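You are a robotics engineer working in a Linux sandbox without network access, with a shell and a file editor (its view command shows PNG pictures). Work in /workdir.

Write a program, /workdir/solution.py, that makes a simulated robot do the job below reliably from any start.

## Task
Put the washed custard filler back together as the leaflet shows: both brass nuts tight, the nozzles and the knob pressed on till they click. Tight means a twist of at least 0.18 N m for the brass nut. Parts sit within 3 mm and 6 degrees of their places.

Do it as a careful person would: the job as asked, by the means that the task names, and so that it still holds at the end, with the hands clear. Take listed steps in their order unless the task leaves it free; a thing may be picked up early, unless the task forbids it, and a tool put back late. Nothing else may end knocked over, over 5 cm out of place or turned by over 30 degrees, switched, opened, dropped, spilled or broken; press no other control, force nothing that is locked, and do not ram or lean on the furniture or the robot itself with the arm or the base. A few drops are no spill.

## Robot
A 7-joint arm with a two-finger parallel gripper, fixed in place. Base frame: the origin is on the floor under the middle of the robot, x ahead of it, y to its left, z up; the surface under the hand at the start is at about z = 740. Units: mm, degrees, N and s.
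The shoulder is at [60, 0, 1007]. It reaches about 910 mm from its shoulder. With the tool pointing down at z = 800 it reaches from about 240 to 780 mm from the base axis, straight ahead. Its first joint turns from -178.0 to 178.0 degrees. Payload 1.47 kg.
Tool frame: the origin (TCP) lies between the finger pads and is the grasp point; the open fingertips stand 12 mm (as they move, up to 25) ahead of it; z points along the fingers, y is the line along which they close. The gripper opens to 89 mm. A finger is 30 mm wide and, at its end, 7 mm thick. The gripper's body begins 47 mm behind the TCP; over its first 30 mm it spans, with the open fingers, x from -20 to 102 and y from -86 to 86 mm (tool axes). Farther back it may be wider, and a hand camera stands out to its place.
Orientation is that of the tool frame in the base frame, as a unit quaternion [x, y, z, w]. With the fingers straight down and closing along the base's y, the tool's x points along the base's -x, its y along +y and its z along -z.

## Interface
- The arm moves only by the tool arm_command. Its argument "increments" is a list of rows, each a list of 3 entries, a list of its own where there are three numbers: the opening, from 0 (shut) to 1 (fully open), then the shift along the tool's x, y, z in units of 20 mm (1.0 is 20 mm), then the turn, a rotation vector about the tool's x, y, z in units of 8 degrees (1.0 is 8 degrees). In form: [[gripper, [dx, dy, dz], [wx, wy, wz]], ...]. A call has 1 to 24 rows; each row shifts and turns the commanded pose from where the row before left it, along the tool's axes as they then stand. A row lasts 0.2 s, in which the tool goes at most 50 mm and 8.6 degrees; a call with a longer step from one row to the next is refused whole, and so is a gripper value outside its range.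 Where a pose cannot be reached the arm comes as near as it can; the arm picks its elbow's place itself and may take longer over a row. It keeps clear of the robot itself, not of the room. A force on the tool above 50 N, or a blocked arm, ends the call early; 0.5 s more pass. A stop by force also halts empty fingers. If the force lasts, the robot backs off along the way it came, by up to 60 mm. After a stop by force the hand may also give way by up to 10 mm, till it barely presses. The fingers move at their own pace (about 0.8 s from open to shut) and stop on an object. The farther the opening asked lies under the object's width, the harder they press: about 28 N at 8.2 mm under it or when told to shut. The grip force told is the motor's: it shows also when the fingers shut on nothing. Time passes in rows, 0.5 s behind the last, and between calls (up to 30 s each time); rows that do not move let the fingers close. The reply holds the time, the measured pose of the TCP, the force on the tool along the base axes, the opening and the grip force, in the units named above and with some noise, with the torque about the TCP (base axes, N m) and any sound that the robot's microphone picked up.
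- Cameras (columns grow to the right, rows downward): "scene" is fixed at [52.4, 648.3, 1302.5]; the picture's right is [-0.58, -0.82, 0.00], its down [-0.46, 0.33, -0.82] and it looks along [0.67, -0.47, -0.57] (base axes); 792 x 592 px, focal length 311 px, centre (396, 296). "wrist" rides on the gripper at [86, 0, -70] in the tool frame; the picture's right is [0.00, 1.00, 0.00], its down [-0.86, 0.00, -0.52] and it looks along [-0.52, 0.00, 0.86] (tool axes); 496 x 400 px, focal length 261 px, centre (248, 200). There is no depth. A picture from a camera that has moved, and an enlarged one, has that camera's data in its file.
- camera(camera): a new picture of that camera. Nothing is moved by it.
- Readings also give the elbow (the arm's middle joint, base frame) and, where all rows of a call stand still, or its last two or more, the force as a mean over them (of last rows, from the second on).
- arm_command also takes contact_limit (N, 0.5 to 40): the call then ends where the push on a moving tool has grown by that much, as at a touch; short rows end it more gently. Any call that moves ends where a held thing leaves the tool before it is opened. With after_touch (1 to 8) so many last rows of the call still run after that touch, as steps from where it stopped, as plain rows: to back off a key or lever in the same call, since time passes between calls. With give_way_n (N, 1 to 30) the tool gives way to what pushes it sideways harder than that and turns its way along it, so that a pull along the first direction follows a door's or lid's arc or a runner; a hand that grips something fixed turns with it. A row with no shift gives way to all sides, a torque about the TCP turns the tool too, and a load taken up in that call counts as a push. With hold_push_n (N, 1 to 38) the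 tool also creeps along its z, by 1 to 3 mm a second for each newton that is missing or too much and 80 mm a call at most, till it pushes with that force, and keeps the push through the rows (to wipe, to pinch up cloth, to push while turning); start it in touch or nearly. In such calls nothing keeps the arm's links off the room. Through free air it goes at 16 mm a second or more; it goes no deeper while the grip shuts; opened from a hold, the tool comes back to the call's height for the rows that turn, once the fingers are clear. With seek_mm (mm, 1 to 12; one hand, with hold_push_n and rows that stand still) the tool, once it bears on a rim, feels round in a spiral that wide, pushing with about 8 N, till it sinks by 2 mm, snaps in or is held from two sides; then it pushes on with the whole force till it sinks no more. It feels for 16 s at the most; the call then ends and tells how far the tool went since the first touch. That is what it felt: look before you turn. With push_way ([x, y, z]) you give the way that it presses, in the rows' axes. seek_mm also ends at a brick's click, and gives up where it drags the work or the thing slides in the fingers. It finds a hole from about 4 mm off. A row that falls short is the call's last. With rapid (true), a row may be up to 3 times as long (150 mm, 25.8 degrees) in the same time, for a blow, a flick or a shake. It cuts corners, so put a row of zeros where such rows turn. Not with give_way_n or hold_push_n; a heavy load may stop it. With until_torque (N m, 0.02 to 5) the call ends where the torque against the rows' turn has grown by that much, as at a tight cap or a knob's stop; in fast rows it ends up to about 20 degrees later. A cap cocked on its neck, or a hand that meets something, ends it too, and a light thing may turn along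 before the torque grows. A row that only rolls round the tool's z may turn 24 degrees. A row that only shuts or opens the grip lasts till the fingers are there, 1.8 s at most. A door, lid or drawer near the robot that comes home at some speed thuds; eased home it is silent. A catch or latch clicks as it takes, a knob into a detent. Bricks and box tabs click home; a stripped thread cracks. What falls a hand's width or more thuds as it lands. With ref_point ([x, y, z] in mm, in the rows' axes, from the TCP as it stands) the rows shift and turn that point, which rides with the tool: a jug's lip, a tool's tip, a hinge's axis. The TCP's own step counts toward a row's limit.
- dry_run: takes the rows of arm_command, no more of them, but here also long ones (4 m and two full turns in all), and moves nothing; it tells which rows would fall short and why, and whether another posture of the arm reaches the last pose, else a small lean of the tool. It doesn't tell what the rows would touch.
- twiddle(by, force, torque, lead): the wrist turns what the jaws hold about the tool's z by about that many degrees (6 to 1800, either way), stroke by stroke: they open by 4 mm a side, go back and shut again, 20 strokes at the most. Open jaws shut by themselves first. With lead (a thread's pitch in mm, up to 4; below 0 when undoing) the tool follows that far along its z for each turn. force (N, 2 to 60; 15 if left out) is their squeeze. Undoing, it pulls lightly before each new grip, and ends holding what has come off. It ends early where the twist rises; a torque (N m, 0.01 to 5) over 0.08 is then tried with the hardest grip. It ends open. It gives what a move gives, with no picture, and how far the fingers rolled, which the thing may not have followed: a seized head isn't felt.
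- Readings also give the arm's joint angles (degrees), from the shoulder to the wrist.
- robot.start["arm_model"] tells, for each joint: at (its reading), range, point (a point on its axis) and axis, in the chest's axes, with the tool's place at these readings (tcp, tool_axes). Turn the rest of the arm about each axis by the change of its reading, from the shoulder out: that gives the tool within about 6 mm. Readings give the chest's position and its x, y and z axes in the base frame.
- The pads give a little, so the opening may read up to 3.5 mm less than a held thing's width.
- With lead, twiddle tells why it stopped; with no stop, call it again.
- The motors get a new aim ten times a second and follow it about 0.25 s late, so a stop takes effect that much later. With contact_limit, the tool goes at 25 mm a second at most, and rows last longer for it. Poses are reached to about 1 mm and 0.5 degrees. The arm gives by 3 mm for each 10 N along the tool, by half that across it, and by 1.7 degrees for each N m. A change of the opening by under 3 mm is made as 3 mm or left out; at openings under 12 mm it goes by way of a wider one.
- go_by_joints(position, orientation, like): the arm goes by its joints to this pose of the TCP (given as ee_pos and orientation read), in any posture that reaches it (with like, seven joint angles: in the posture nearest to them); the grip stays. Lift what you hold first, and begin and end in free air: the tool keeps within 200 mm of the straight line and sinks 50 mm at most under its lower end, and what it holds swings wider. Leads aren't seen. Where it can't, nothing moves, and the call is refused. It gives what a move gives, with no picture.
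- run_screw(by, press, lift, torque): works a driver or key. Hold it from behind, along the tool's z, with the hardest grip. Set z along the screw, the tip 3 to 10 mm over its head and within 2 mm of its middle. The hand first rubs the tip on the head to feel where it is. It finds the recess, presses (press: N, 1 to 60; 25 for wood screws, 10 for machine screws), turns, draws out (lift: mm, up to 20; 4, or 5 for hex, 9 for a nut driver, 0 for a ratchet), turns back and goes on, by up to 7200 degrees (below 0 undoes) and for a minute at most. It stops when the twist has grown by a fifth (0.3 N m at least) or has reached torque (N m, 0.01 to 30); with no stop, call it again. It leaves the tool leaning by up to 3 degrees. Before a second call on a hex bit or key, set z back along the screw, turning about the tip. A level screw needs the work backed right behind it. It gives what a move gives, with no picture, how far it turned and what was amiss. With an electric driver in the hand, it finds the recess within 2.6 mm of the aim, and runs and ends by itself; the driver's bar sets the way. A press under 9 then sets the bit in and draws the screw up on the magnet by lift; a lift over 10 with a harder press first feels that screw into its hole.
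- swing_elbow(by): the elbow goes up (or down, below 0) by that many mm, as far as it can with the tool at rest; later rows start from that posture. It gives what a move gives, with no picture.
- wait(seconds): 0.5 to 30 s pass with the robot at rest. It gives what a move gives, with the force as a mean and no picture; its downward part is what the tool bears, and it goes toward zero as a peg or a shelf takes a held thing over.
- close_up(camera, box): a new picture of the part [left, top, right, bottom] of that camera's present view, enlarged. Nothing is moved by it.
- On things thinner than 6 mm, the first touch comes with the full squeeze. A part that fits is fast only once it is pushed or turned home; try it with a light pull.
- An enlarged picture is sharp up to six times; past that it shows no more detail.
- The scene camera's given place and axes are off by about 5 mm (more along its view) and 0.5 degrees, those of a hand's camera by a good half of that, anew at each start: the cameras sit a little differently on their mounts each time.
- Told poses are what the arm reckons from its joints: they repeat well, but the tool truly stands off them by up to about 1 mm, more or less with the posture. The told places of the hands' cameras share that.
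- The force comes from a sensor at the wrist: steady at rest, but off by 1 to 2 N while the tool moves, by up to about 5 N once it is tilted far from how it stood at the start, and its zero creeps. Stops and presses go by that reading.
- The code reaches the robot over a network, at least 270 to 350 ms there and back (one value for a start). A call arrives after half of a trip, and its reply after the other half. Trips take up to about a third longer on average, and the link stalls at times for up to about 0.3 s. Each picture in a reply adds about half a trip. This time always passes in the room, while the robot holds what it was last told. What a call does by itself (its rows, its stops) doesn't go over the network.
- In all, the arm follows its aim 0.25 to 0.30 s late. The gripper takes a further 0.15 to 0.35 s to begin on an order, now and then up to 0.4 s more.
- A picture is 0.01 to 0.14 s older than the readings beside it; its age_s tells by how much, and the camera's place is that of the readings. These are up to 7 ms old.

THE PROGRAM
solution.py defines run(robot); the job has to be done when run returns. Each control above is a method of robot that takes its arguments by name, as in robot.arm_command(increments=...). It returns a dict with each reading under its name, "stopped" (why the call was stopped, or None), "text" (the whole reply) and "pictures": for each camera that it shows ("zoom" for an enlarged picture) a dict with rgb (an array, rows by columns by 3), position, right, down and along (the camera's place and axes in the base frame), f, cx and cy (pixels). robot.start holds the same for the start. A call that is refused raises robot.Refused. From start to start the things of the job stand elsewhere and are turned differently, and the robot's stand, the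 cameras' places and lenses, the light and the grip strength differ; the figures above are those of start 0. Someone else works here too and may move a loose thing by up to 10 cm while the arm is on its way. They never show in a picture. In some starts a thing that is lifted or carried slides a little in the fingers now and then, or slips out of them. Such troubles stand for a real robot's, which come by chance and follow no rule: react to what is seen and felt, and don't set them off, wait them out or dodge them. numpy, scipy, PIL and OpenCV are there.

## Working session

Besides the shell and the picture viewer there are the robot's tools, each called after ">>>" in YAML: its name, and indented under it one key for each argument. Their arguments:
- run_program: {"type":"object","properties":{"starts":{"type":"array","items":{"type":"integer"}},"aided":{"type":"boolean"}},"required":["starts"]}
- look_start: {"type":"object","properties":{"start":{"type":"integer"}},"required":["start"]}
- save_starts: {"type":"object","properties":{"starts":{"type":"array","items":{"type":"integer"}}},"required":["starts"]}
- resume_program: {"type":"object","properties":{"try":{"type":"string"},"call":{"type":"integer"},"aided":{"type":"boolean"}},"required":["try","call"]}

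Start 0 reads:
clock: 0.0
ee_pos: [396.9, 127.6, 1067.4]
orientation: [0.0, 1.0, 0.0, 0.0]
contact_force: [0.0, 0.0, 0.0]
torque: [0.0, 0.0, 0.0]
gripper_width: 88.8
grasp_force: 0.1
joint angles: [71.0, -31.4, -38.2, 122.2, -18.9, 83.7, -140.8]
elbow: [53.0, -122.0, 1279.1]
chest position: [-0.1, 0.2, 1007.0]
chest axes: [[1.0, 0.0004, 0.0], [-0.0004, 1.0, 0.0], [0.0, 0.0, 1.0]]
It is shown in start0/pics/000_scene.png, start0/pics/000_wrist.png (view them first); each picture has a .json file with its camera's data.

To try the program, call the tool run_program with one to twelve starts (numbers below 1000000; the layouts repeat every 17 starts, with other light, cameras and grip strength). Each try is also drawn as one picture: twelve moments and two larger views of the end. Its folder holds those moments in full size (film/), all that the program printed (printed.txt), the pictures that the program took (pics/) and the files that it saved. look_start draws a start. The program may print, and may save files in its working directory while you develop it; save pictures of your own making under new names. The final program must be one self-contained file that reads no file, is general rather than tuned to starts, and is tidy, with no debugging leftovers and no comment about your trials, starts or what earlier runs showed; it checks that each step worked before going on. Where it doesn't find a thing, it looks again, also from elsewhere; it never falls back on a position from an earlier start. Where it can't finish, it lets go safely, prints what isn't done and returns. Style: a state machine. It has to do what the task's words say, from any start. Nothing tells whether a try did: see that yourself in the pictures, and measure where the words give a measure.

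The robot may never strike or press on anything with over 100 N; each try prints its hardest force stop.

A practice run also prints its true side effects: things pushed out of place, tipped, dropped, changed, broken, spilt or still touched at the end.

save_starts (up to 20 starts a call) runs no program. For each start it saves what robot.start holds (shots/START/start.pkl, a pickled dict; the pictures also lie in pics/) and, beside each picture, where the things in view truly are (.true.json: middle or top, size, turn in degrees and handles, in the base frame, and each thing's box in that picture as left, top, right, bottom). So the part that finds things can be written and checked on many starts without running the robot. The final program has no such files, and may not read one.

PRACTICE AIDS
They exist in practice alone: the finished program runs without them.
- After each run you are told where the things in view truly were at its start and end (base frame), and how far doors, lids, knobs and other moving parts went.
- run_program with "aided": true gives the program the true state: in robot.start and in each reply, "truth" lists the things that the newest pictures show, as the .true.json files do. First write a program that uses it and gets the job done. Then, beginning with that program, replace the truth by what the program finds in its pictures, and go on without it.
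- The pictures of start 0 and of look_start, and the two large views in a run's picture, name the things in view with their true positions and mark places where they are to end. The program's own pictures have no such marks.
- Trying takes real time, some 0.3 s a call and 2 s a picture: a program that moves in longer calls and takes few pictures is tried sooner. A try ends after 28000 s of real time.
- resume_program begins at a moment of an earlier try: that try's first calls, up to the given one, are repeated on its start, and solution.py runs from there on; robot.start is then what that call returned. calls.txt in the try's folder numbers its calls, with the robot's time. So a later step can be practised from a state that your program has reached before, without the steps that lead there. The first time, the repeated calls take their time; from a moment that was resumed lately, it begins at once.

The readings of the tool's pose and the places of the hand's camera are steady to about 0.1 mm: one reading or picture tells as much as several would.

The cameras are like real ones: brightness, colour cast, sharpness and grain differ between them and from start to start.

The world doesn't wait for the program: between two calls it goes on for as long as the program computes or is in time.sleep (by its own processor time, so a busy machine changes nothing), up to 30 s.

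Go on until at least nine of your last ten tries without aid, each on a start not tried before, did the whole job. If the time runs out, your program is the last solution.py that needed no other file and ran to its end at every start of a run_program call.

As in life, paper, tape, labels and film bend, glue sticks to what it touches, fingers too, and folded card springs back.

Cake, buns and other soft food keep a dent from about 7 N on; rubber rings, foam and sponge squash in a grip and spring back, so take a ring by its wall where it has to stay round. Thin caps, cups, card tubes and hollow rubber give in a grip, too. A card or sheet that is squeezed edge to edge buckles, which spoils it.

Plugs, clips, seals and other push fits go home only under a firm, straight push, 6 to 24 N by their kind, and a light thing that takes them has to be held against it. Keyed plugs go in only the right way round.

View /workdir/start0/pics/000_scene.png

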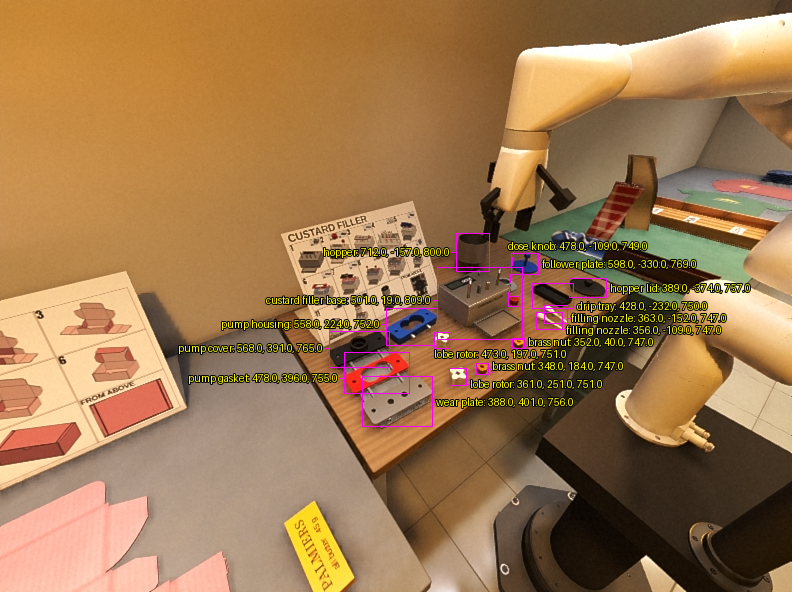

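View /workdir/start0/pics/000_wrist.png

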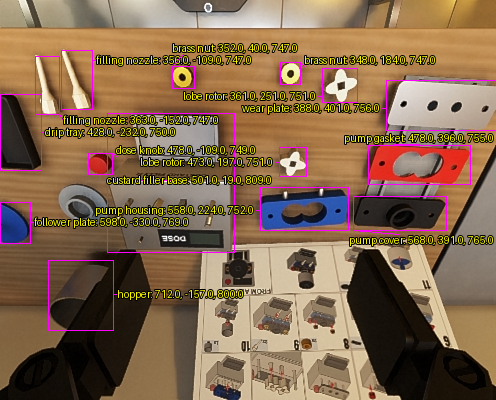

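```bash
cd /workdir; ls -laR . | head -50; cat start0/pics/*.json; nproc; free -g; python3 -V; pip list 2>/dev/null
```

```text
.:
total 16
drwxr-xr-x  4 agent agent 4096 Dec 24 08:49 .
drwxr-xr-x 22 root  root  4096 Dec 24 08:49 ..
drwxr-xr-x  2 agent agent 4096 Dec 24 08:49 pics
drwxr-xr-x  3 agent agent 4096 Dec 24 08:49 start0

./pics:
total 8
drwxr-xr-x 2 agent agent 4096 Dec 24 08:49 .
drwxr-xr-x 4 agent agent 4096 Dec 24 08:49 ..

./start0:
total 12
drwxr-xr-x 3 agent agent 4096 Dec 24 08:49 .
drwxr-xr-x 4 agent agent 4096 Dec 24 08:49 ..
drwxr-xr-x 2 agent agent 4096 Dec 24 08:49 pics

./start0/pics:
total 988
drwxr-xr-x 2 agent agent   4096 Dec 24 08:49 .
drwxr-xr-x 3 agent agent   4096 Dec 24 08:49 ..
-rw-r--r-- 1 agent agent    196 Jan  1  1970 000_scene.json
-rw-r--r-- 1 agent agent 686982 Jan  1  1970 000_scene.png
-rw-r--r-- 1 agent agent    190 Jan  1  1970 000_wrist.json
-rw-r--r-- 1 agent agent 306081 Jan  1  1970 000_wrist.png
{"position": [52.4, 648.3, 1302.5], "right": [-0.5768, -0.8169, 0.0], "down": [-0.4639, 0.3276, -0.8231], "along": [0.6724, -0.4748, -0.5679], "f": 311.0, "cx": 396.0, "cy": 296.0, "age_s": 0.077}{"position": [310.3, 127.2, 1138.3], "right": [-0.0016, 1.0, 0.0008], "down": [0.856, 0.001, 0.5169], "along": [0.5169, 0.0015, -0.856], "f": 260.9, "cx": 248.0, "cy": 200.0, "age_s": 0.082}2
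               total        used        free      shared  buff/cache   available
Mem:               3           0           3           0           0           3
Swap:              0           0           0
Python 3.13.15
```

>>> save_starts:
  starts: [0,1,2,3,4,5,6,7,8,9,10,11,12,13,14,15,16,17,18,19]

```text
shots/0: start.pkl, pics/000_scene.true.json, pics/000_wrist.true.json
shots/1: start.pkl, pics/000_scene.true.json, pics/000_wrist.true.json
shots/2: start.pkl, pics/000_scene.true.json, pics/000_wrist.true.json
shots/3: start.pkl, pics/000_scene.true.json, pics/000_wrist.true.json
shots/4: start.pkl, pics/000_scene.true.json, pics/000_wrist.true.json
shots/5: start.pkl, pics/000_scene.true.json, pics/000_wrist.true.json
shots/6: start.pkl, pics/000_scene.true.json, pics/000_wrist.true.json
shots/7: start.pkl, pics/000_scene.true.json, pics/000_wrist.true.json
shots/8: start.pkl, pics/000_scene.true.json, pics/000_wrist.true.json
shots/9: start.pkl, pics/000_scene.true.json, pics/000_wrist.true.json
shots/10: start.pkl, pics/000_scene.true.json, pics/000_wrist.true.json
shots/11: start.pkl, pics/000_scene.true.json, pics/000_wrist.true.json
shots/12: start.pkl, pics/000_scene.true.json, pics/000_wrist.true.json
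shots/13: start.pkl, pics/000_scene.true.json, pics/000_wrist.true.json
shots/14: start.pkl, pics/000_scene.true.json, pics/000_wrist.true.json
shots/15: start.pkl, pics/000_scene.true.json, pics/000_wrist.true.json
shots/16: start.pkl, pics/000_scene.true.json, pics/000_wrist.true.json
shots/17: start.pkl, pics/000_scene.true.json, pics/000_wrist.true.json
shots/18: start.pkl, pics/000_scene.true.json, pics/000_wrist.true.json
shots/19: start.pkl, pics/000_scene.true.json, pics/000_wrist.true.json
```

```bash
cd /workdir; ls -R shots/0; cat shots/0/pics/*scene*.true.json; python3 -c "
import numpy, scipy, cv2, PIL; print(numpy.__version__, scipy.__version__, cv2.__version__, PIL.__version__)"; python3 -c "import matplotlib"; which gcc g++ cc
```

```text
shots/0:
pics
start.pkl

shots/0/pics:
000_scene.json
000_scene.png
000_scene.true.json
000_wrist.json
000_wrist.png
000_wrist.true.json
{"time_s": 0.0, "things": [{"name": "custard filler base", "centre": [501.0, 19.0, 809.0], "size": [170.0, 200.0, 138.0], "yaw": -92.0, "tilt": 0, "foot_top_z": [740.0, 878.0], "box": [437, 267, 522, 339]}, {"name": "wear plate", "centre": [388.0, 401.0, 756.0], "size": [146.0, 58.0, 6.0], "yaw": -93.0, "tilt": 0, "foot_top_z": [753.0, 759.0], "box": [362, 376, 432, 426]}, {"name": "pump gasket", "centre": [478.0, 396.0, 755.0], "size": [146.0, 58.0, 4.0], "yaw": -93.0, "tilt": 0, "foot_top_z": [753.0, 757.0], "box": [344, 352, 409, 393]}, {"name": "pump cover", "centre": [568.0, 391.0, 765.0], "size": [146.0, 58.0, 24.0], "yaw": -93.0, "tilt": 0, "foot_top_z": [753.0, 777.0], "box": [329, 331, 389, 367]}, {"name": "pump housing", "centre": [558.0, 224.0, 752.0], "size": [146.0, 24.0, 71.0], "yaw": -85.0, "tilt": 90, "foot_top_z": [740.0, 764.0], "box": [386, 308, 437, 345]}, {"name":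 "lobe rotor", "centre": [361.0, 251.0, 751.0], "size": [41.0, 41.0, 22.0], "yaw": 105.0, "tilt": 0, "foot_top_z": [740.0, 762.0], "box": [449, 368, 466, 385]}, {"name": "lobe rotor", "centre": [473.0, 197.0, 751.0], "size": [41.0, 41.0, 22.0], "yaw": 168.0, "tilt": 0, "foot_top_z": [740.0, 762.0], "box": [434, 332, 449, 348]}, {"name": "hopper", "centre": [712.0, -157.0, 800.0], "size": [104.0, 104.0, 120.0], "yaw": 28.0, "tilt": 0, "foot_top_z": [740.0, 860.0], "box": [456, 233, 489, 271]}, {"name": "follower plate", "centre": [598.0, -330.0, 769.0], "size": [95.0, 95.0, 58.0], "yaw": -77.0, "tilt": 0, "foot_top_z": [740.0, 798.0], "box": [511, 253, 538, 274]}, {"name": "hopper lid", "centre": [389.0, -374.0, 757.0], "size": [108.0, 108.0, 34.0], "yaw": -37.0, "tilt": 0, "foot_top_z": [740.0, 774.0], "box": [569, 278, 606, 297]}, {"name": "drip tray", "centre": [428.0, -232.0, 750.0], "size": [110.0, 56.0, 20.0], "yaw": -3.0, "tilt": 0, "foot_top_z": [740.0, 760.0], "box": [532, 283, 573, 308]}, {"name": "brass nut", "centre": [348.0, 184.0, 747.0], "size": [26.0, 26.0, 14.0], "yaw": 75.0, "tilt": 0, "foot_top_z": [740.0, 754.0], "box": [476, 363, 488, 374]}, {"name": "filling nozzle", "centre": [356.0, -109.0, 747.0], "size": [18.0, 18.0, 72.0], "yaw": -83.0, "tilt": 96, "foot_top_z": [734.0, 759.0], "box": [536, 312, 562, 329]}, {"name": "brass nut", "centre": [352.0, 40.0, 747.0], "size": [26.0, 26.0, 14.0], "yaw": 51.0, "tilt": 0, "foot_top_z": [740.0, 754.0], "box": [512, 338, 524, 348]}, {"name": "filling nozzle", "centre": [363.0, -152.0, 747.0], "size": [18.0, 18.0, 72.0], "yaw": -94.0, "tilt": 96, "foot_top_z": [734.0, 759.0], "box": [544, 305, 567, 323]}, {"name": "dose knob", "centre": [478.0, -109.0, 749.0], "size": [30.0, 30.0, 18.0], "yaw": 13.0, "tilt":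 0, "foot_top_z": [740.0, 758.0], "box": [508, 296, 519, 306]}]}2.3.5 1.16.1 4.12.0 12.3.0Traceback (most recent call last):
  File "<string>", line 1, in <module>
    import matplotlib
ModuleNotFoundError: No module named 'matplotlib'
which: no gcc in (/usr/local/sbin:/usr/local/bin:/usr/sbin:/usr/bin:/sbin:/bin)
which: no g++ in (/usr/local/sbin:/usr/local/bin:/usr/sbin:/usr/bin:/sbin:/bin)
which: no cc in (/usr/local/sbin:/usr/local/bin:/usr/sbin:/usr/bin:/sbin:/bin)
```

```bash
cd /workdir; python3 -c "
import pickle
d=pickle.load(open('shots/0/start.pkl','rb'))
for k,v in d.items():
    if k!='pictures': print(k,':',v)
for k,v in d['pictures'].items(): print(k,{a:b for a,b in v.items() if a!='rgb'})
import json
for s in range(20):
    d=pickle.load(open(f'shots/{s}/start.pkl','rb'))
    print(s,d['ee_pos'],d['orientation'],d['pictures']['scene']['position'],d['pictures']['scene']['f'],d['pictures']['wrist']['f'],d['pictures']['wrist']['rgb'].shape,d['pictures']['scene']['rgb'].shape, d.get('chest position'))
"
python3 -c "
from PIL import Image
for n,(a,b) in enumerate([(0,9),(9,18)]):
    W=Image.new('RGB',(496*3,400*3))
    for i,s in enumerate(range(a,b)):
        W.paste(Image.open(f'/workdir/shots/{s}/pics/000_wrist.png'),(496*(i%3),400*(i//3)))
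    W.save(f'/workdir/pics/w{n}.png')
W=Image.new('RGB',(792*2,592*2))
for i,s in enumerate(range(1,5)):
    W.paste(Image.open(f'/workdir/shots/{s}/pics/000_scene.png'),(792*(i%2),592*(i//2)))
W.save(f'/workdir/pics/s0.png')
"
```

```text
stopped : None
text : clock: 0.0
ee_pos: [396.9, 127.6, 1067.4]
orientation: [0.0, 1.0, 0.0, 0.0]
contact_force: [0.0, 0.0, 0.0]
torque: [0.0, 0.0, 0.0]
gripper_width: 88.8
grasp_force: 0.1
joint angles: [71.0, -31.4, -38.2, 122.2, -18.9, 83.7, -140.8]
elbow: [53.0, -122.0, 1279.1]
chest position: [-0.1, 0.2, 1007.0]
chest axes: [[1.0, 0.0004, 0.0], [-0.0004, 1.0, 0.0], [0.0, 0.0, 1.0]]
clock : 0.0
ee_pos : [396.9, 127.6, 1067.4]
orientation : [0.0, 1.0, 0.0, 0.0]
contact_force : [0.0, 0.0, 0.0]
torque : [0.0, 0.0, 0.0]
gripper_width : 88.8
grasp_force : 0.1
joint angles : [71.0, -31.4, -38.2, 122.2, -18.9, 83.7, -140.8]
elbow : [53.0, -122.0, 1279.1]
chest position : [-0.1, 0.2, 1007.0]
chest axes : [[1.0, 0.0004, 0.0], [-0.0004, 1.0, 0.0], [0.0, 0.0, 1.0]]
arm_model : {'at': [71.03, -31.42, -38.23, 122.22, -18.93, 83.75, -140.77], 'range': [[-175.0, 175.0], [-116.0, 118.0], [-175.0, 175.0], [-3.0, 181.0], [-175.0, 175.0], [-95.0, 178.0], [-175.0, 175.0]], 'point': [[60.0, 0.0, 0.0], [60.0, 0.0, 0.0], [10.3, -144.4, 250.0], [52.5, -121.7, 271.5], [338.2, 79.3, 307.2], [338.2, 79.3, 307.2], [397.1, 127.4, 210.2]], 'axis': [[0.0, 0.0, 1.0], [-0.9457, 0.3251, 0.0], [-0.1695, -0.493, 0.8534], [-0.5712, 0.7547, 0.3226], [0.7698, 0.629, -0.1086], [-0.6327, 0.7744, 0.0001], [0.0002, 0.0003, -1.0]], 'slides': [False, False, False, False, False, False, False], 'tcp': [397.1, 127.4, 60.5], 'tool_axes': [[-1.0, -0.0004, -0.0002], [-0.0004, 1.0, 0.0003], [0.0002, 0.0003, -1.0]]}
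scene {'position': array([  52.4,  648.3, 1302.5]), 'right': array([-0.5768, -0.8169,  0.    ]), 'down': array([-0.4639,  0.3276, -0.8231]), 'along': array([ 0.6724, -0.4748, -0.5679]), 'f': 311.0, 'cx': 396.0, 'cy': 296.0, 'age_s': 0.077}
wrist {'position': array([ 310.3,  127.2, 1138.3]), 'right': array([-1.6e-03,  1.0e+00,  8.0e-04]), 'down': array([0.856 , 0.001 , 0.5169]), 'along': array([ 0.5169,  0.0015, -0.856 ]), 'f': 260.9, 'cx': 248.0, 'cy': 200.0, 'age_s': 0.082}
0 [396.9, 127.6, 1067.4] [0.0, 1.0, 0.0, 0.0] [  52.4  648.3 1302.5] 311.0 260.9 (400, 496, 3) (592, 792, 3) [-0.1, 0.2, 1007.0]
1 [387.7, -57.1, 1085.4] [0.0, 1.0, 0.0, 0.0] [ 222.   498.9 1464.4] 330.2 260.9 (400, 496, 3) (592, 792, 3) [-0.0, -0.1, 1007.1]
2 [533.8, -10.7, 1032.6] [0.0, 1.0, 0.0, 0.0] [  51.9 -498.4 1461.9] 404.3 260.9 (400, 496, 3) (592, 792, 3) [-0.1, 0.0, 1007.2]
3 [386.8, -62.7, 1078.2] [0.0, 1.0, 0.001, 0.0] [ 399.4  648.2 1461.5] 305.5 260.9 (400, 496, 3) (592, 792, 3) [0.2, -0.1, 1007.0]
4 [311.3, 364.3, 1083.6] [0.001, 1.0, 0.0, 0.0] [ 400.3  648.9 1461.1] 310.4 260.9 (400, 496, 3) (592, 792, 3) [-0.2, -0.1, 1006.9]
5 [434.4, 156.9, 1031.7] [0.0, 1.0, 0.0, 0.0] [  50.7  648.5 1463.9] 328.4 260.9 (400, 496, 3) (592, 792, 3) [0.0, -0.0, 1006.8]
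6 [265.5, 318.3, 1066.1] [0.0, 1.0, 0.0, 0.0] [ 400.  -497.3 1462.1] 398.0 260.9 (400, 496, 3) (592, 792, 3) [0.1, 0.1, 1007.1]
7 [373.6, 116.6, 1081.7] [0.0, 1.0, 0.0, 0.0] [  51.2  648.2 1461.6] 297.3 260.9 (400, 496, 3) (592, 792, 3) [0.1, 0.0, 1007.0]
8 [30.2, 444.9, 1027.3] [0.0, 1.0, 0.0, -0.001] [  51.3  500.  1461.2] 383.1 260.9 (400, 496, 3) (592, 792, 3) [0.1, 0.0, 1007.0]
9 [266.1, 270.6, 1060.2] [0.0, 1.0, 0.001, 0.0] [ 220.8  499.4 1301.1] 286.8 260.9 (400, 496, 3) (592, 792, 3) [-0.0, 0.1, 1006.9]
10 [90.4, 380.7, 1043.8] [0.001, 1.0, 0.0, 0.001] [ 399.8  499.2 1461. ] 307.8 260.9 (400, 496, 3) (592, 792, 3) [0.0, -0.1, 1006.9]
11 [229.1, 424.6, 1058.5] [0.0, 1.0, 0.0, 0.0] [ 399.4  499.3 1461. ] 295.0 260.9 (400, 496, 3) (592, 792, 3) [0.1, -0.0, 1007.3]
12 [124.6, 370.3, 1119.1] [-0.001, 1.0, -0.001, 0.0] [ 398.9  499.  1461.3] 339.5 260.9 (400, 496, 3) (592, 792, 3) [-0.1, 0.1, 1007.0]
13 [329.9, 405.1, 1032.0] [0.0, 1.0, 0.0, -0.001] [ 401.  -646.9 1463.1] 333.5 260.9 (400, 496, 3) (592, 792, 3) [-0.0, -0.1, 1007.0]
14 [450.2, -99.6, 1041.3] [-0.001, 1.0, 0.0, 0.0] [  52.2  649.1 1464.4] 335.4 260.9 (400, 496, 3) (592, 792, 3) [0.1, -0.1, 1007.2]
15 [402.9, 350.5, 1075.3] [0.0, 1.0, 0.0, 0.0] [  50.6  647.7 1301.8] 265.4 260.9 (400, 496, 3) (592, 792, 3) [0.1, -0.0, 1006.9]
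16 [244.8, 400.4, 1077.3] [0.0, 1.0, 0.0, 0.0] [ 399.2  499.9 1461. ] 312.3 260.9 (400, 496, 3) (592, 792, 3) [-0.0, 0.0, 1007.0]
17 [469.8, 36.8, 1045.9] [0.0, 1.0, 0.0, 0.0] [  52.6 -648.2 1302.8] 306.9 260.9 (400, 496, 3) (592, 792, 3) [-0.0, -0.0, 1006.9]
18 [462.3, -267.2, 1020.9] [0.0, 1.0, 0.0, 0.0] [ 401.2  648.2 1464.3] 347.4 260.9 (400, 496, 3) (592, 792, 3) [0.0, 0.1, 1007.3]
19 [443.9, -297.0, 1035.9] [0.0, 1.0, 0.0, 0.001] [ 400.5  497.8 1461.7] 381.9 260.9 (400, 496, 3) (592, 792, 3) [0.0, 0.0, 1007.1]
```

View /workdir/pics/w0.png

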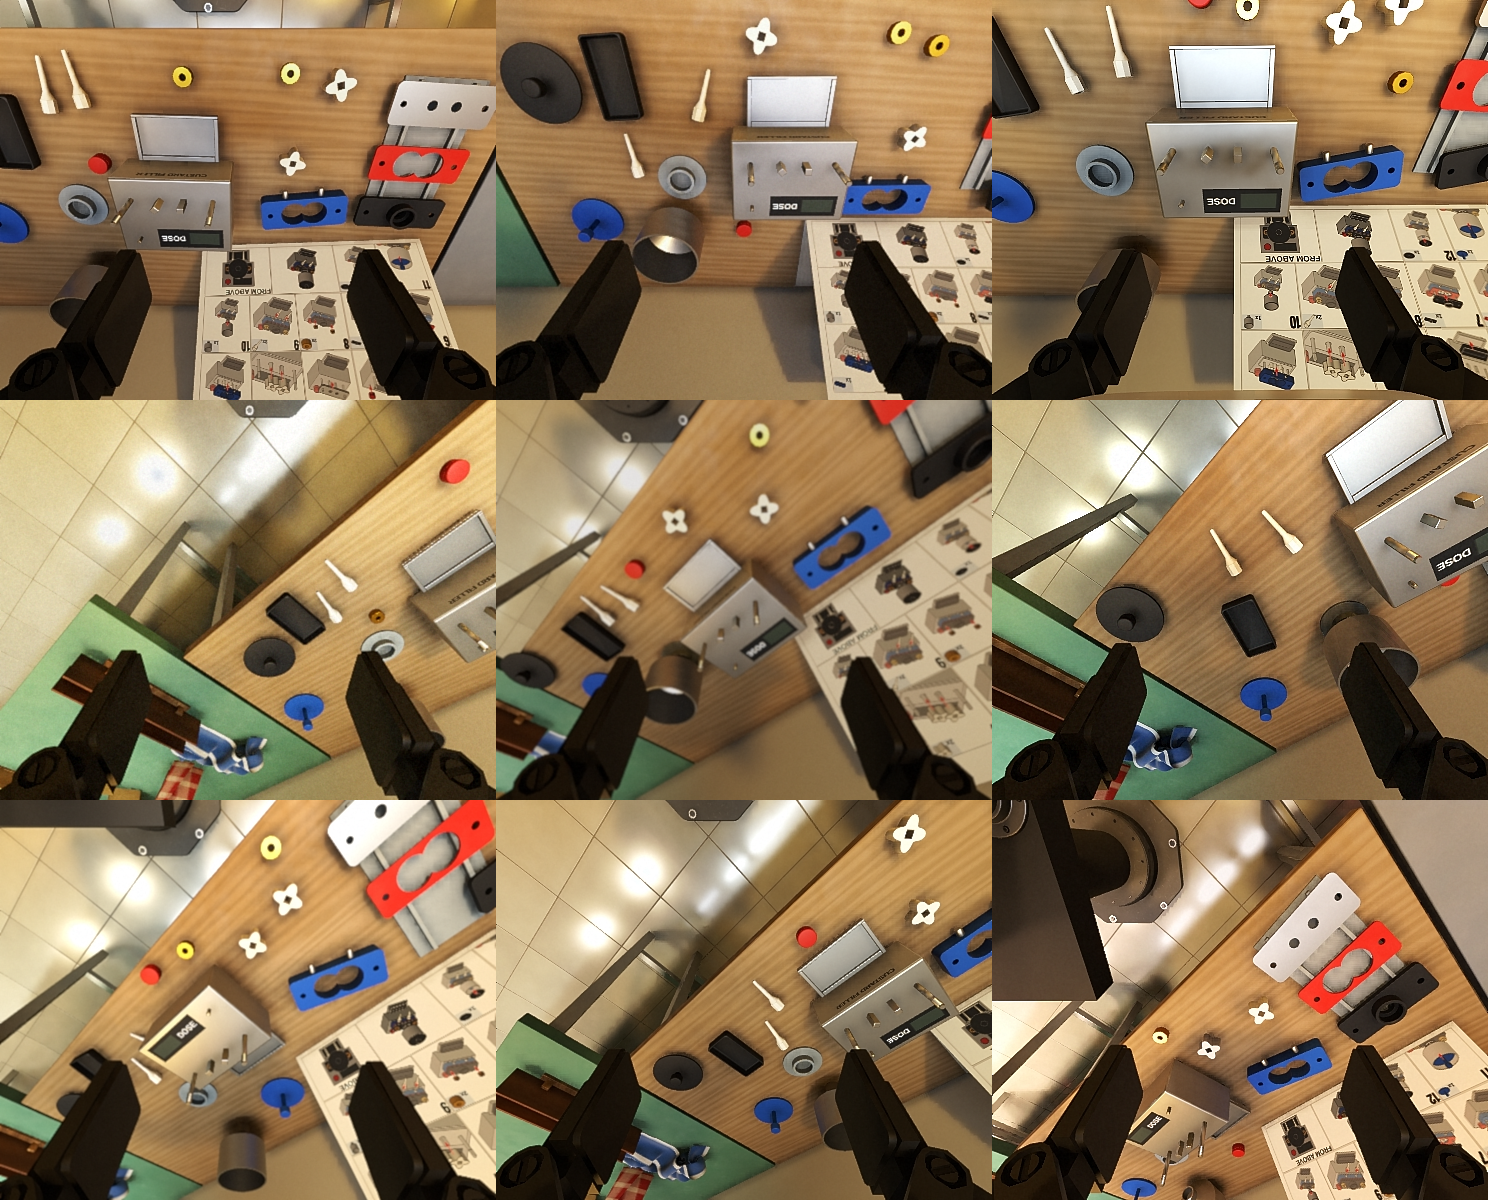

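View /workdir/pics/w1.png

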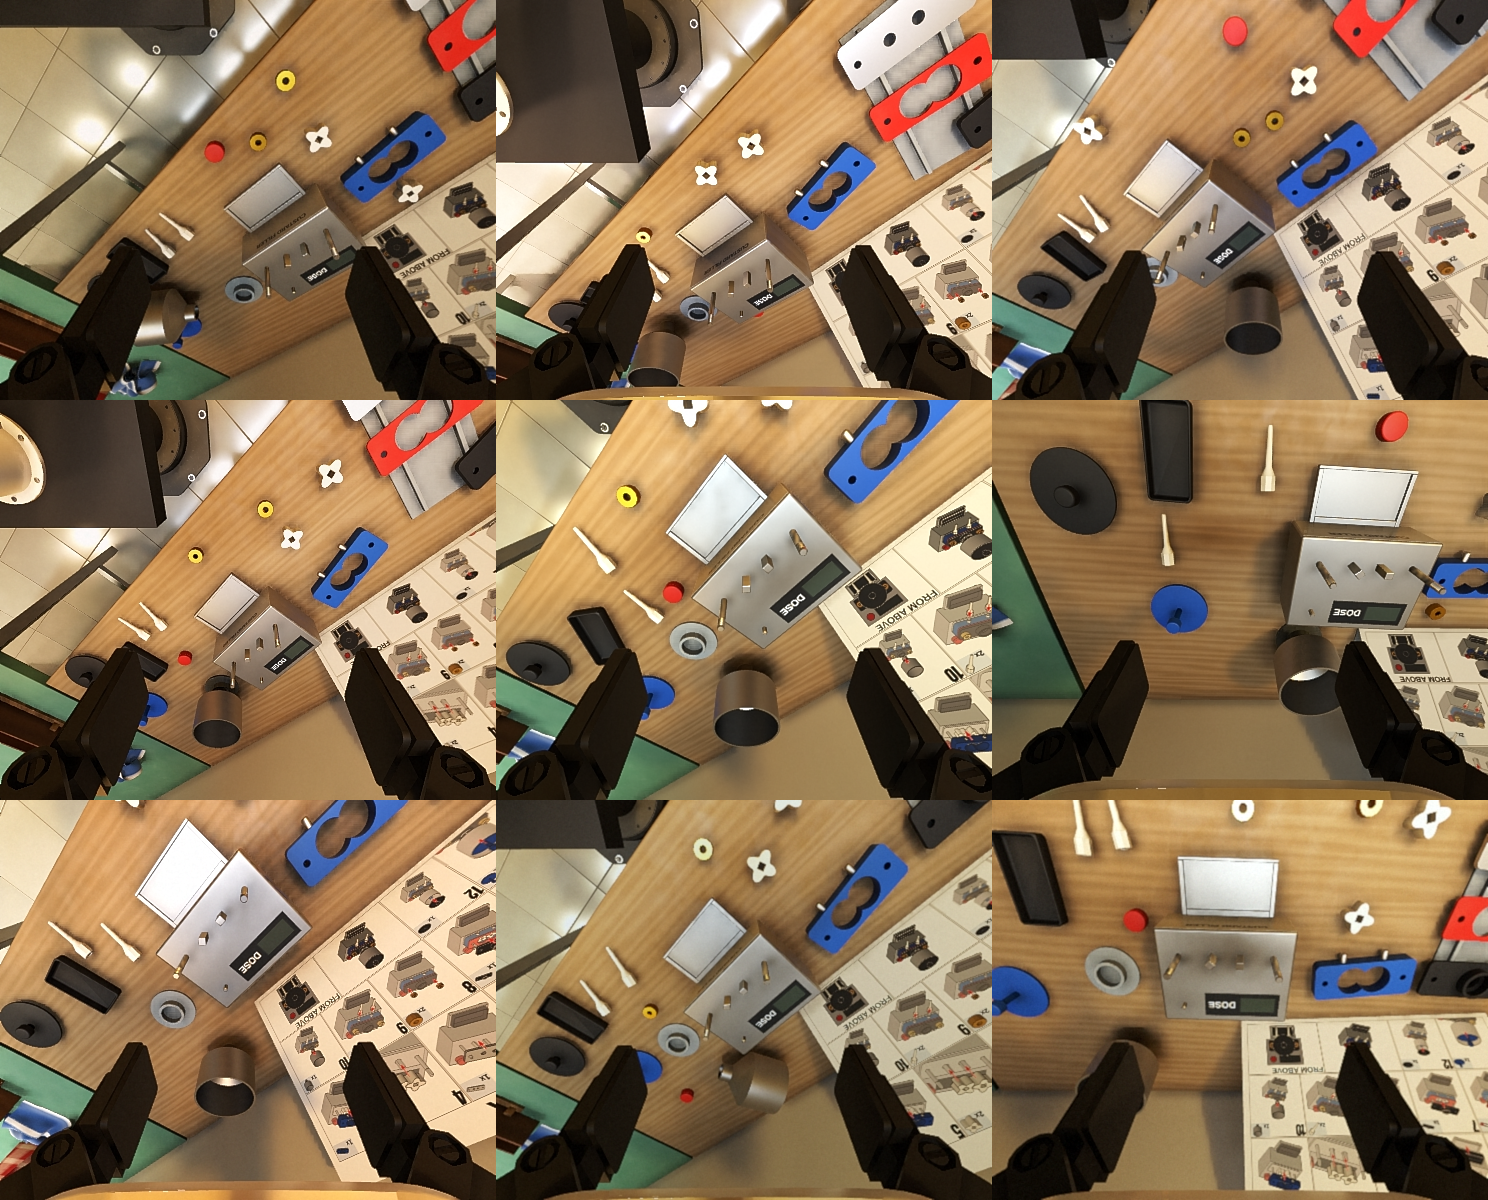

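View /workdir/pics/s0.png

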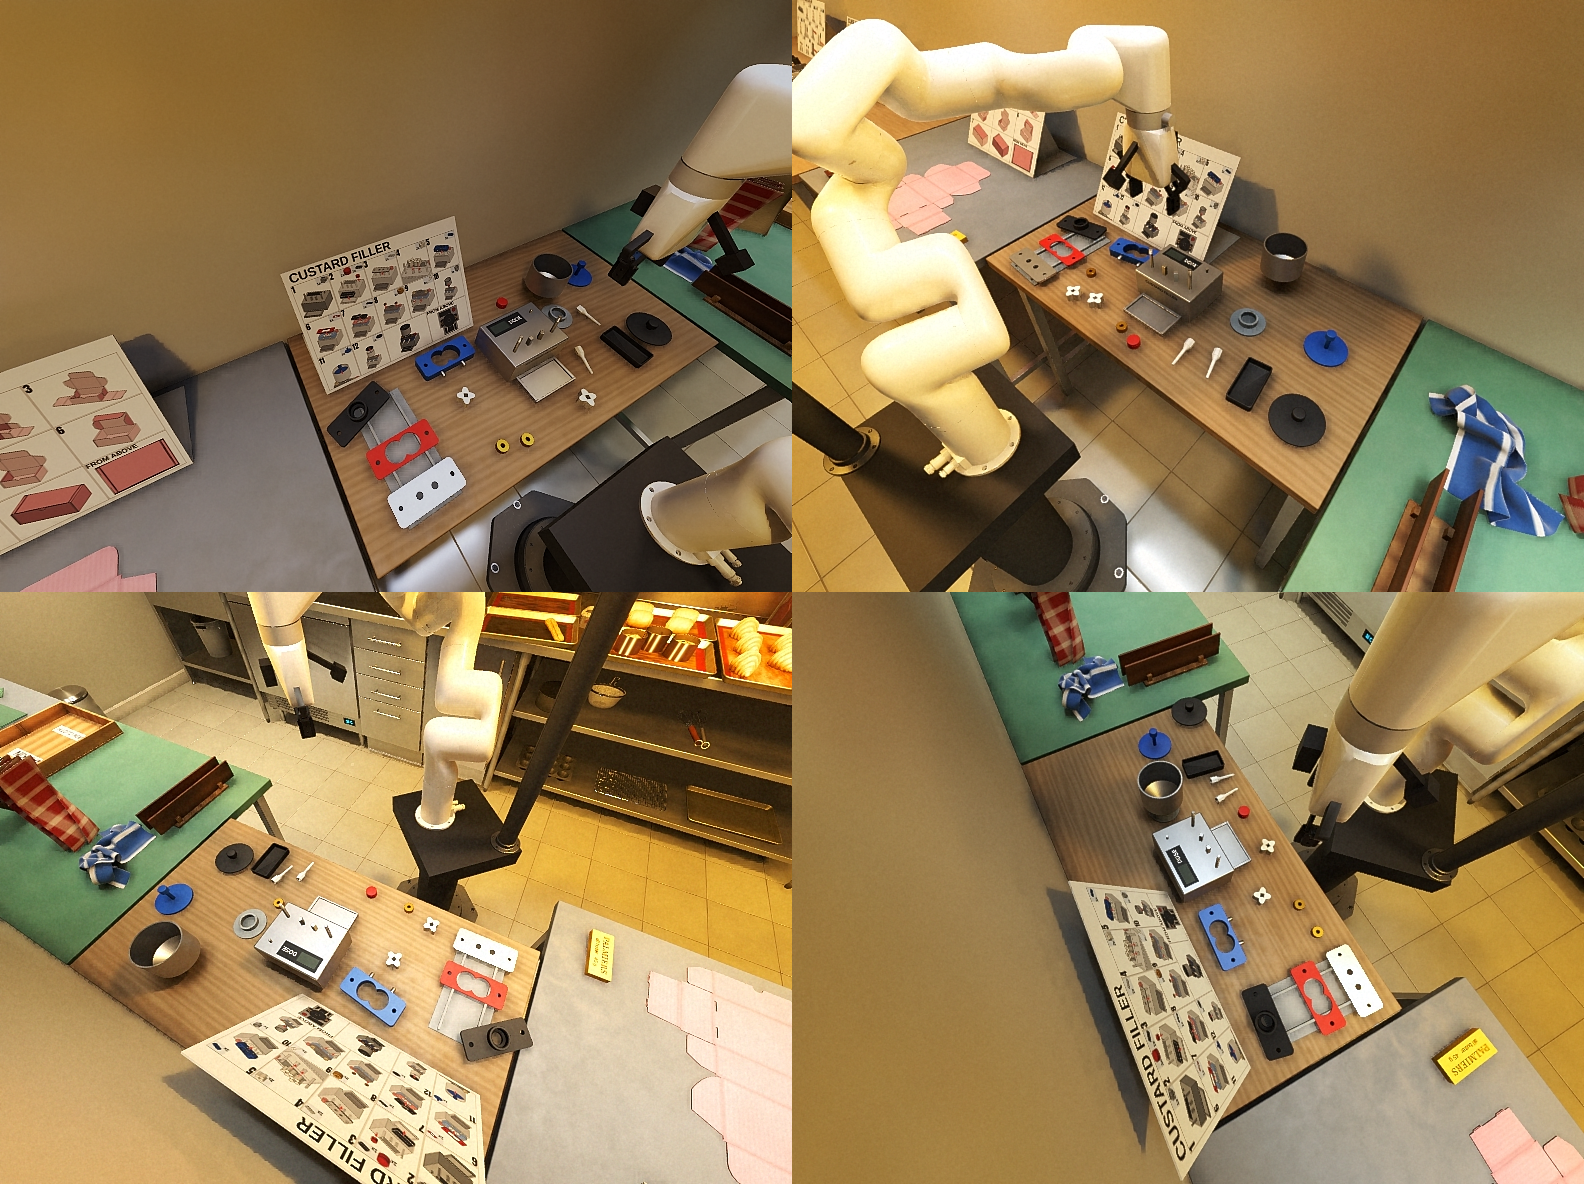

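```bash
cd /workdir; python3 -c "
import json
T={}
for s in range(17):
    th={}
    for t in json.load(open(f'shots/{s}/pics/000_scene.true.json'))['things']:
        T.setdefault(t['name'],[]).append(f\"{s}:({t['centre'][0]:.0f},{t['centre'][1]:.0f},{t['centre'][2]:.0f})y{t['yaw']:.0f}t{t['tilt']}\")
for k,v in T.items(): print(k,' '.join(v))
"
cat > solution.py <<'E'
import numpy as np
from PIL import Image
def run(robot):
    r=robot.go_by_joints(position=[520,230,1090],orientation=[0,0.9914,0,0.1305])
    print(r['text'])
    r=robot.camera(camera='wrist')
    print(r['text'], r.keys())
    for b in ([0,0,496,400],[124,0,372,200],[124,100,372,300]):
        r=robot.close_up(camera='wrist',box=b)
        print(r['text'],{k:(v if k!='rgb' else v.shape) for k,v in r['pictures']['zoom'].items()})
    for b in ([280,195,440,335],[290,225,360,285],[345,210,425,270],[300,265,370,325],[355,250,435,310]):
        r=robot.close_up(camera='scene',box=b)
        print(r['text'],{k:(v if k!='rgb' else v.shape) for k,v in r['pictures']['zoom'].items()})
E
```

```text
custard filler base 0:(501,19,809)y-92t0 1:(448,10,809)y-90t0 2:(546,-30,809)y-90t0 3:(497,303,809)y-44t0 4:(465,337,809)y-45t0 5:(405,365,809)y-53t0 6:(473,276,809)y134t0 7:(500,322,809)y-46t0 8:(409,350,809)y141t0 9:(458,340,809)y-48t0 10:(327,370,809)y-49t0 11:(379,339,809)y-43t0 12:(354,379,809)y-40t0 13:(371,415,809)y-42t0 14:(489,54,809)y-93t0 15:(403,303,809)y-43t0 16:(337,387,809)y-43t0
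wear plate 0:(388,401,756)y-93t0 1:(316,381,756)y-88t0 2:(405,330,756)y-94t0 3:(117,464,756)y-43t0 4:(67,517,756)y-49t0 5:(80,565,756)y-37t0 6:(138,484,756)y-46t0 7:(187,502,756)y-41t0 8:(49,527,756)y-39t0 9:(82,494,756)y-45t0 10:(-13,563,756)y-50t0 11:(32,522,756)y-40t0 12:(-54,555,756)y-50t0 13:(34,592,756)y-37t0 14:(401,455,756)y-85t0 15:(65,490,756)y-46t0 16:(-30,547,756)y-44t0
pump gasket 0:(478,396,755)y-93t0 1:(406,383,755)y-88t0 2:(495,323,755)y-94t0 3:(179,529,755)y-43t0 4:(135,576,755)y-49t0 5:(134,637,755)y-37t0 6:(203,546,755)y-46t0 7:(247,570,755)y-41t0 8:(105,597,755)y-39t0 9:(145,558,755)y-45t0 10:(56,621,755)y-50t0 11:(90,591,755)y-40t0 12:(15,613,755)y-50t0 13:(89,664,755)y-37t0 14:(491,462,755)y-85t0 15:(130,552,755)y-46t0 16:(33,612,755)y-44t0
pump cover 0:(568,391,765)y-93t0 1:(515,435,764)y-71t9 2:(594,356,765)y-77t0 3:(181,646,761)y174t7 4:(230,660,763)y-52t22 5:(152,727,765)y136t0 6:(197,678,759)y-48t6 7:(306,637,765)y-41t0 8:(162,667,765)y-39t0 9:(209,621,765)y-45t0 10:(59,740,760)y138t6 11:(73,696,761)y149t7 12:(27,742,760)y-37t6 13:(106,733,765)y-37t0 14:(560,541,761)y124t7 15:(195,614,765)y-46t0 16:(95,676,765)y-44t0
pump housing 0:(558,224,752)y-85t90 1:(537,187,752)y-89t90 2:(607,150,752)y-79t90 3:(398,479,752)y-53t90 4:(363,511,752)y-49t90 5:(302,568,752)y-42t90 6:(362,458,752)y-65t90 7:(405,492,752)y-45t90 8:(293,528,752)y-59t90 9:(333,483,752)y-41t90 10:(198,508,752)y-32t90 11:(304,540,752)y-46t90 12:(234,546,752)y-29t90 13:(236,563,752)y-38t90 14:(534,262,752)y-90t90 15:(296,465,752)y-47t90 16:(229,555,752)y-33t90
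lobe rotor 0:(361,251,751)y105t0 0:(473,197,751)y168t0 1:(302,-35,751)y75t0 1:(435,205,751)y151t0 2:(426,105,751)y170t0 2:(407,165,751)y-92t0 3:(216,363,751)y-1t0 3:(333,419,751)y-165t0 4:(304,393,751)y-81t0 4:(322,261,751)y-131t0 5:(183,492,751)y151t0 5:(241,422,751)y-175t0 6:(246,372,751)y70t0 6:(309,326,751)y76t0 7:(279,327,751)y88t0 7:(376,383,751)y135t0 8:(248,391,751)y110t0 8:(174,477,751)y-17t0 9:(392,534,751)y-45t0 9:(302,373,751)y-113t0 10:(128,390,751)y59t0 10:(174,323,751)y-45t0 11:(187,497,751)y-129t0 11:(251,201,751)y63t0 12:(78,495,751)y-117t0 12:(177,445,751)y128t0 13:(213,347,751)y-88t0 13:(201,440,751)y-52t0 14:(425,324,751)y-163t0 14:(435,244,751)y132t0 15:(260,207,751)y-151t0 15:(213,279,751)y174t0 16:(184,426,751)y157t0 16:(106,455,751)y54t0
hopper 0:(712,-157,800)y28t0 1:(594,-178,800)y-4t0 2:(775,-198,800)y-77t0 3:(803,267,800)y164t0 4:(610,231,805)y-41t0 5:(611,336,805)y-45t0 6:(777,307,800)y52t0 7:(768,322,800)y-152t0 8:(745,339,791)y114t90 9:(666,105,792)y10t90 10:(580,201,800)y49t0 11:(589,438,800)y-169t0 12:(561,307,805)y-41t0 13:(622,408,800)y174t0 14:(670,7,805)y-94t0 15:(685,310,800)y133t0 16:(556,411,791)y-22t90
follower plate 0:(598,-330,769)y-77t0 1:(600,-337,769)y21t0 2:(654,-391,769)y58t0 3:(844,71,769)y-163t0 4:(705,42,769)y-128t0 5:(791,206,769)y39t0 6:(650,395,769)y-135t0 7:(852,192,769)y-179t0 8:(770,164,769)y13t0 9:(771,109,769)y32t0 10:(697,110,769)y97t0 11:(698,103,769)y-82t0 12:(624,114,769)y12t0 13:(682,216,769)y-68t0 14:(606,-203,769)y-64t0 15:(780,90,769)y108t0 16:(569,177,769)y-132t0
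hopper lid 0:(389,-374,757)y-37t0 1:(362,-346,757)y-88t0 2:(462,-424,757)y92t0 3:(682,-19,757)y134t0 4:(648,-106,757)y17t0 5:(593,-22,757)y10t0 6:(703,-60,757)y120t0 7:(719,-24,757)y117t0 8:(584,22,757)y133t0 9:(647,-24,757)y-140t0 10:(543,-7,757)y140t0 11:(606,-7,757)y-46t0 12:(503,-1,757)y63t0 13:(599,25,757)y-144t0 14:(422,-320,757)y48t0 15:(616,-66,757)y-8t0 16:(536,15,757)y135t0
drip tray 0:(428,-232,750)y-3t0 1:(353,-241,750)y3t0 2:(469,-311,750)y8t0 3:(582,26,750)y48t0 4:(552,68,750)y37t0 5:(615,174,750)y25t0 6:(582,21,750)y31t0 7:(661,104,750)y46t0 8:(502,101,750)y55t0 9:(555,52,750)y43t0 10:(478,95,750)y53t0 11:(500,95,750)y32t0 12:(467,129,750)y48t0 13:(533,158,750)y10t0 14:(375,-188,750)y-5t0 15:(528,65,750)y50t0 16:(437,83,750)y46t0
brass nut 0:(348,184,747)y75t0 0:(352,40,747)y51t0 1:(298,145,747)y-165t0 1:(312,199,747)y-53t0 2:(409,-1,747)y-67t0 2:(488,194,747)y-22t0 3:(252,296,747)y-19t0 3:(576,176,747)y158t0 4:(160,436,747)y-118t0 4:(213,384,747)y4t0 5:(192,366,747)y-110t0 5:(57,479,747)y-78t0 6:(320,225,747)y11t0 6:(187,348,747)y-141t0 7:(440,557,747)y94t0 7:(224,376,747)y-24t0 8:(340,203,747)y-45t0 8:(228,309,747)y-63t0 9:(225,320,747)y-162t0 9:(309,285,747)y-106t0 10:(-75,519,747)y161t0 10:(301,200,747)y-14t0 11:(265,418,747)y66t0 11:(240,465,747)y88t0 12:(210,279,747)y-9t0 12:(130,400,747)y109t0 13:(306,259,747)y-160t0 13:(35,461,747)y-169t0 14:(343,319,747)y88t0 14:(606,230,747)y-83t0 15:(157,317,747)y73t0 15:(193,389,747)y149t0 16:(164,349,747)y35t0 16:(423,229,747)y-29t0
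filling nozzle 0:(356,-109,747)y-83t96 0:(363,-152,747)y-94t96 1:(375,-117,747)y-107t96 1:(468,-240,747)y-81t96 2:(444,-154,747)y-86t96 2:(463,-223,747)y-73t96 3:(490,91,747)y-42t96 3:(554,82,747)y-51t96 4:(461,139,747)y-35t96 4:(488,90,747)y-49t96 5:(453,213,747)y-44t96 5:(484,135,747)y-60t96 6:(502,132,747)y-26t96 6:(576,112,747)y-49t96 7:(521,161,747)y-45t96 7:(612,182,747)y-55t96 8:(419,170,747)y-32t96 8:(473,159,747)y-45t96 9:(467,138,747)y-43t96 9:(508,100,747)y-53t96 10:(383,204,747)y-55t96 10:(440,180,747)y-58t96 11:(399,159,747)y-67t96 11:(429,118,747)y-45t96 12:(341,177,747)y-55t96 12:(372,132,747)y-39t96 13:(377,193,747)y-57t96 13:(470,244,747)y-45t96 14:(381,-65,747)y-90t96 14:(485,-208,747)y-90t96 15:(450,146,747)y-49t96 15:(446,67,747)y-45t96 16:(333,195,747)y-65t96 16:(393,134,747)y-64t96
dose knob 0:(478,-109,749)y13t0 1:(617,-57,749)y6t0 2:(396,-53,749)y83t0 3:(333,219,749)y-14t0 4:(404,179,749)y83t0 5:(520,466,749)y-123t0 6:(362,164,749)y-138t0 7:(415,217,749)y121t0 8:(574,440,749)y66t0 9:(325,219,749)y18t0 10:(509,409,749)y-62t0 11:(133,410,749)y-72t0 12:(456,230,749)y160t0 13:(445,296,749)y29t0 14:(346,76,749)y-64t0 15:(254,342,749)y-110t0 16:(655,270,749)y-82t0
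```

>>> run_program:
  starts: [0]
  aided: true

```text
start 0: the program ran to its end; ended at 6 s after 10 calls; force stops 0; side effects: none; picture: runs/002_start0/film.png
truly, at the start (base frame, mm): custard filler base middle [501.0, 19.0, 809.0], turned -92.0 degrees; wear plate middle [388.0, 401.0, 756.0], turned -93.0 degrees; pump gasket middle [478.0, 396.0, 755.0], turned -93.0 degrees; pump cover middle [568.0, 391.0, 765.0], turned -93.0 degrees; pump housing middle [558.0, 224.0, 752.0], turned -85.0 degrees; lobe rotor middle [361.0, 251.0, 751.0], turned 105.0 degrees; lobe rotor middle [473.0, 197.0, 751.0], turned 168.0 degrees; hopper middle [712.0, -157.0, 800.0], turned 28.0 degrees; follower plate middle [598.0, -330.0, 769.0], turned -77.0 degrees; hopper lid middle [389.0, -374.0, 757.0], turned -37.0 degrees; drip tray middle [428.0, -232.0, 750.0], turned -3.0 degrees; brass nut middle [348.0, 184.0, 747.0], turned 75.0 degrees; filling nozzle middle [356.0, -109.0, 747.0], turned -83.0 degrees; brass nut middle [352.0, 40.0, 747.0], turned 51.0 degrees; filling nozzle middle [363.0, -152.0, 747.0], turned -94.0 degrees; dose knob middle [478.0, -109.0, 749.0], turned 13.0 degrees
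truly, at the end (base frame, mm): custard filler base middle [501.0, 19.0, 809.0], turned -92.0 degrees; wear plate middle [388.0, 401.0, 756.0], turned -93.0 degrees; pump gasket middle [478.0, 396.0, 755.0], turned -93.0 degrees; pump cover middle [568.0, 391.0, 765.0], turned -93.0 degrees; pump housing middle [558.0, 224.0, 752.0], turned -85.0 degrees; lobe rotor middle [361.0, 251.0, 751.0], turned 105.0 degrees; lobe rotor middle [473.0, 197.0, 751.0], turned 168.0 degrees; hopper middle [712.0, -157.0, 800.0], turned 28.0 degrees; follower plate middle [598.0, -330.0, 769.0], turned -77.0 degrees; hopper lid middle [389.0, -374.0, 757.0], turned -37.0 degrees; drip tray middle [428.0, -232.0, 750.0], turned -3.0 degrees; brass nut middle [348.0, 184.0, 747.0], turned 75.0 degrees; filling nozzle middle [356.0, -109.0, 747.0], turned -83.0 degrees; brass nut middle [352.0, 40.0, 747.0], turned 51.0 degrees; filling nozzle middle [363.0, -152.0, 747.0], turned -94.0 degrees; dose knob middle [478.0, -109.0, 749.0], turned 13.0 degrees
t_keys(['stopped', 'text', 'taken', 'truth', 'pictures'])
1.00 times; it has an f, cx and cy of its own {'position': array([ 418. ,  230.2, 1136.1]), 'right': array([-6.0e-04,  1.0e+00, -1.1e-03]), 'down': array([0.6923, 0.0011, 0.7216]), 'along': array([ 7.216e-01, -3.000e-04, -6.923e-01]), 'f': 260.9, 'cx': 248.0, 'cy': 200.0, 'age_s': 0.098, 'rgb': (400, 496, 3)}
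2.00 times; it has an f, cx and cy of its own {'position': array([ 418. ,  230.1, 1136.2]), 'right': array([-6.e-04,  1.e+00, -9.e-04]), 'down': array([0.6924, 0.001 , 0.7215]), 'along': array([ 7.216e-01, -2.000e-04, -6.924e-01]), 'f': 521.9, 'cx': 248.0, 'cy': 400.0, 'age_s': 0.065, 'rgb': (400, 496, 3)}
2.00 times; it has an f, cx and cy of its own {'position': array([ 418. ,  230.2, 1136.2]), 'right': array([-5.e-04,  1.e+00, -1.e-03]), 'down': array([0.6924, 0.001 , 0.7216]), 'along': array([ 7.216e-01, -3.000e-04, -6.924e-01]), 'f': 521.9, 'cx': 248.0, 'cy': 200.0, 'age_s': 0.087, 'rgb': (400, 496, 3)}
4.23 times; it has an f, cx and cy of its own {'position': array([  52.4,  648.3, 1302.5]), 'right': array([-0.5768, -0.8169,  0.    ]), 'down': array([-0.4639,  0.3276, -0.8231]), 'along': array([ 0.6724, -0.4748, -0.5679]), 'f': 1315.1, 'cx': 548.2, 'cy': 427.1, 'age_s': 0.092, 'rgb': (592, 792, 3)}
9.87 times; it has an f, cx and cy of its own {'position': array([  52.4,  648.3, 1302.5]), 'right': array([-0.5768, -0.8169,  0.    ]), 'down': array([-0.4639,  0.3276, -0.8231]), 'along': array([ 0.6724, -0.4748, -0.5679]), 'f': 3068.6, 'cx': 1096.5, 'cy': 700.5, 'age_s': 0.08, 'rgb': (592, 792, 3)}
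9.87 times; it has an f, cx and cy of its own {'position': array([  52.4,  648.3, 1302.5]), 'right': array([-0.5768, -0.8169,  0.    ]), 'down': array([-0.4639,  0.3276, -0.8231]), 'along': array([ 0.6724, -0.4748, -0.5679]), 'f': 3068.6, 'cx': 504.5, 'cy': 848.5, 'age_s': 0.068, 'rgb': (592, 792, 3)}
9.87 times; it has an f, cx and cy of its own {'position': array([  52.4,  648.3, 1302.5]), 'right': array([-0.5768, -0.8169,  0.    ]), 'down': array([-0.4639,  0.3276, -0.8231]), 'along': array([ 0.6724, -0.4748, -0.5679]), 'f': 3068.6, 'cx': 997.9, 'cy': 305.9, 'age_s': 0.099, 'rgb': (592, 792, 3)}
9.87 times; it has an f, cx and cy of its own {'position': array([  52.4,  648.3, 1302.5]), 'right': array([-0.5768, -0.8169,  0.    ]), 'down': array([-0.4639,  0.3276, -0.8231]), 'along': array([ 0.6724, -0.4748, -0.5679]), 'f': 3068.6, 'cx': 405.9, 'cy': 453.9, 'age_s': 0.087, 'rgb': (592, 792, 3)}
```

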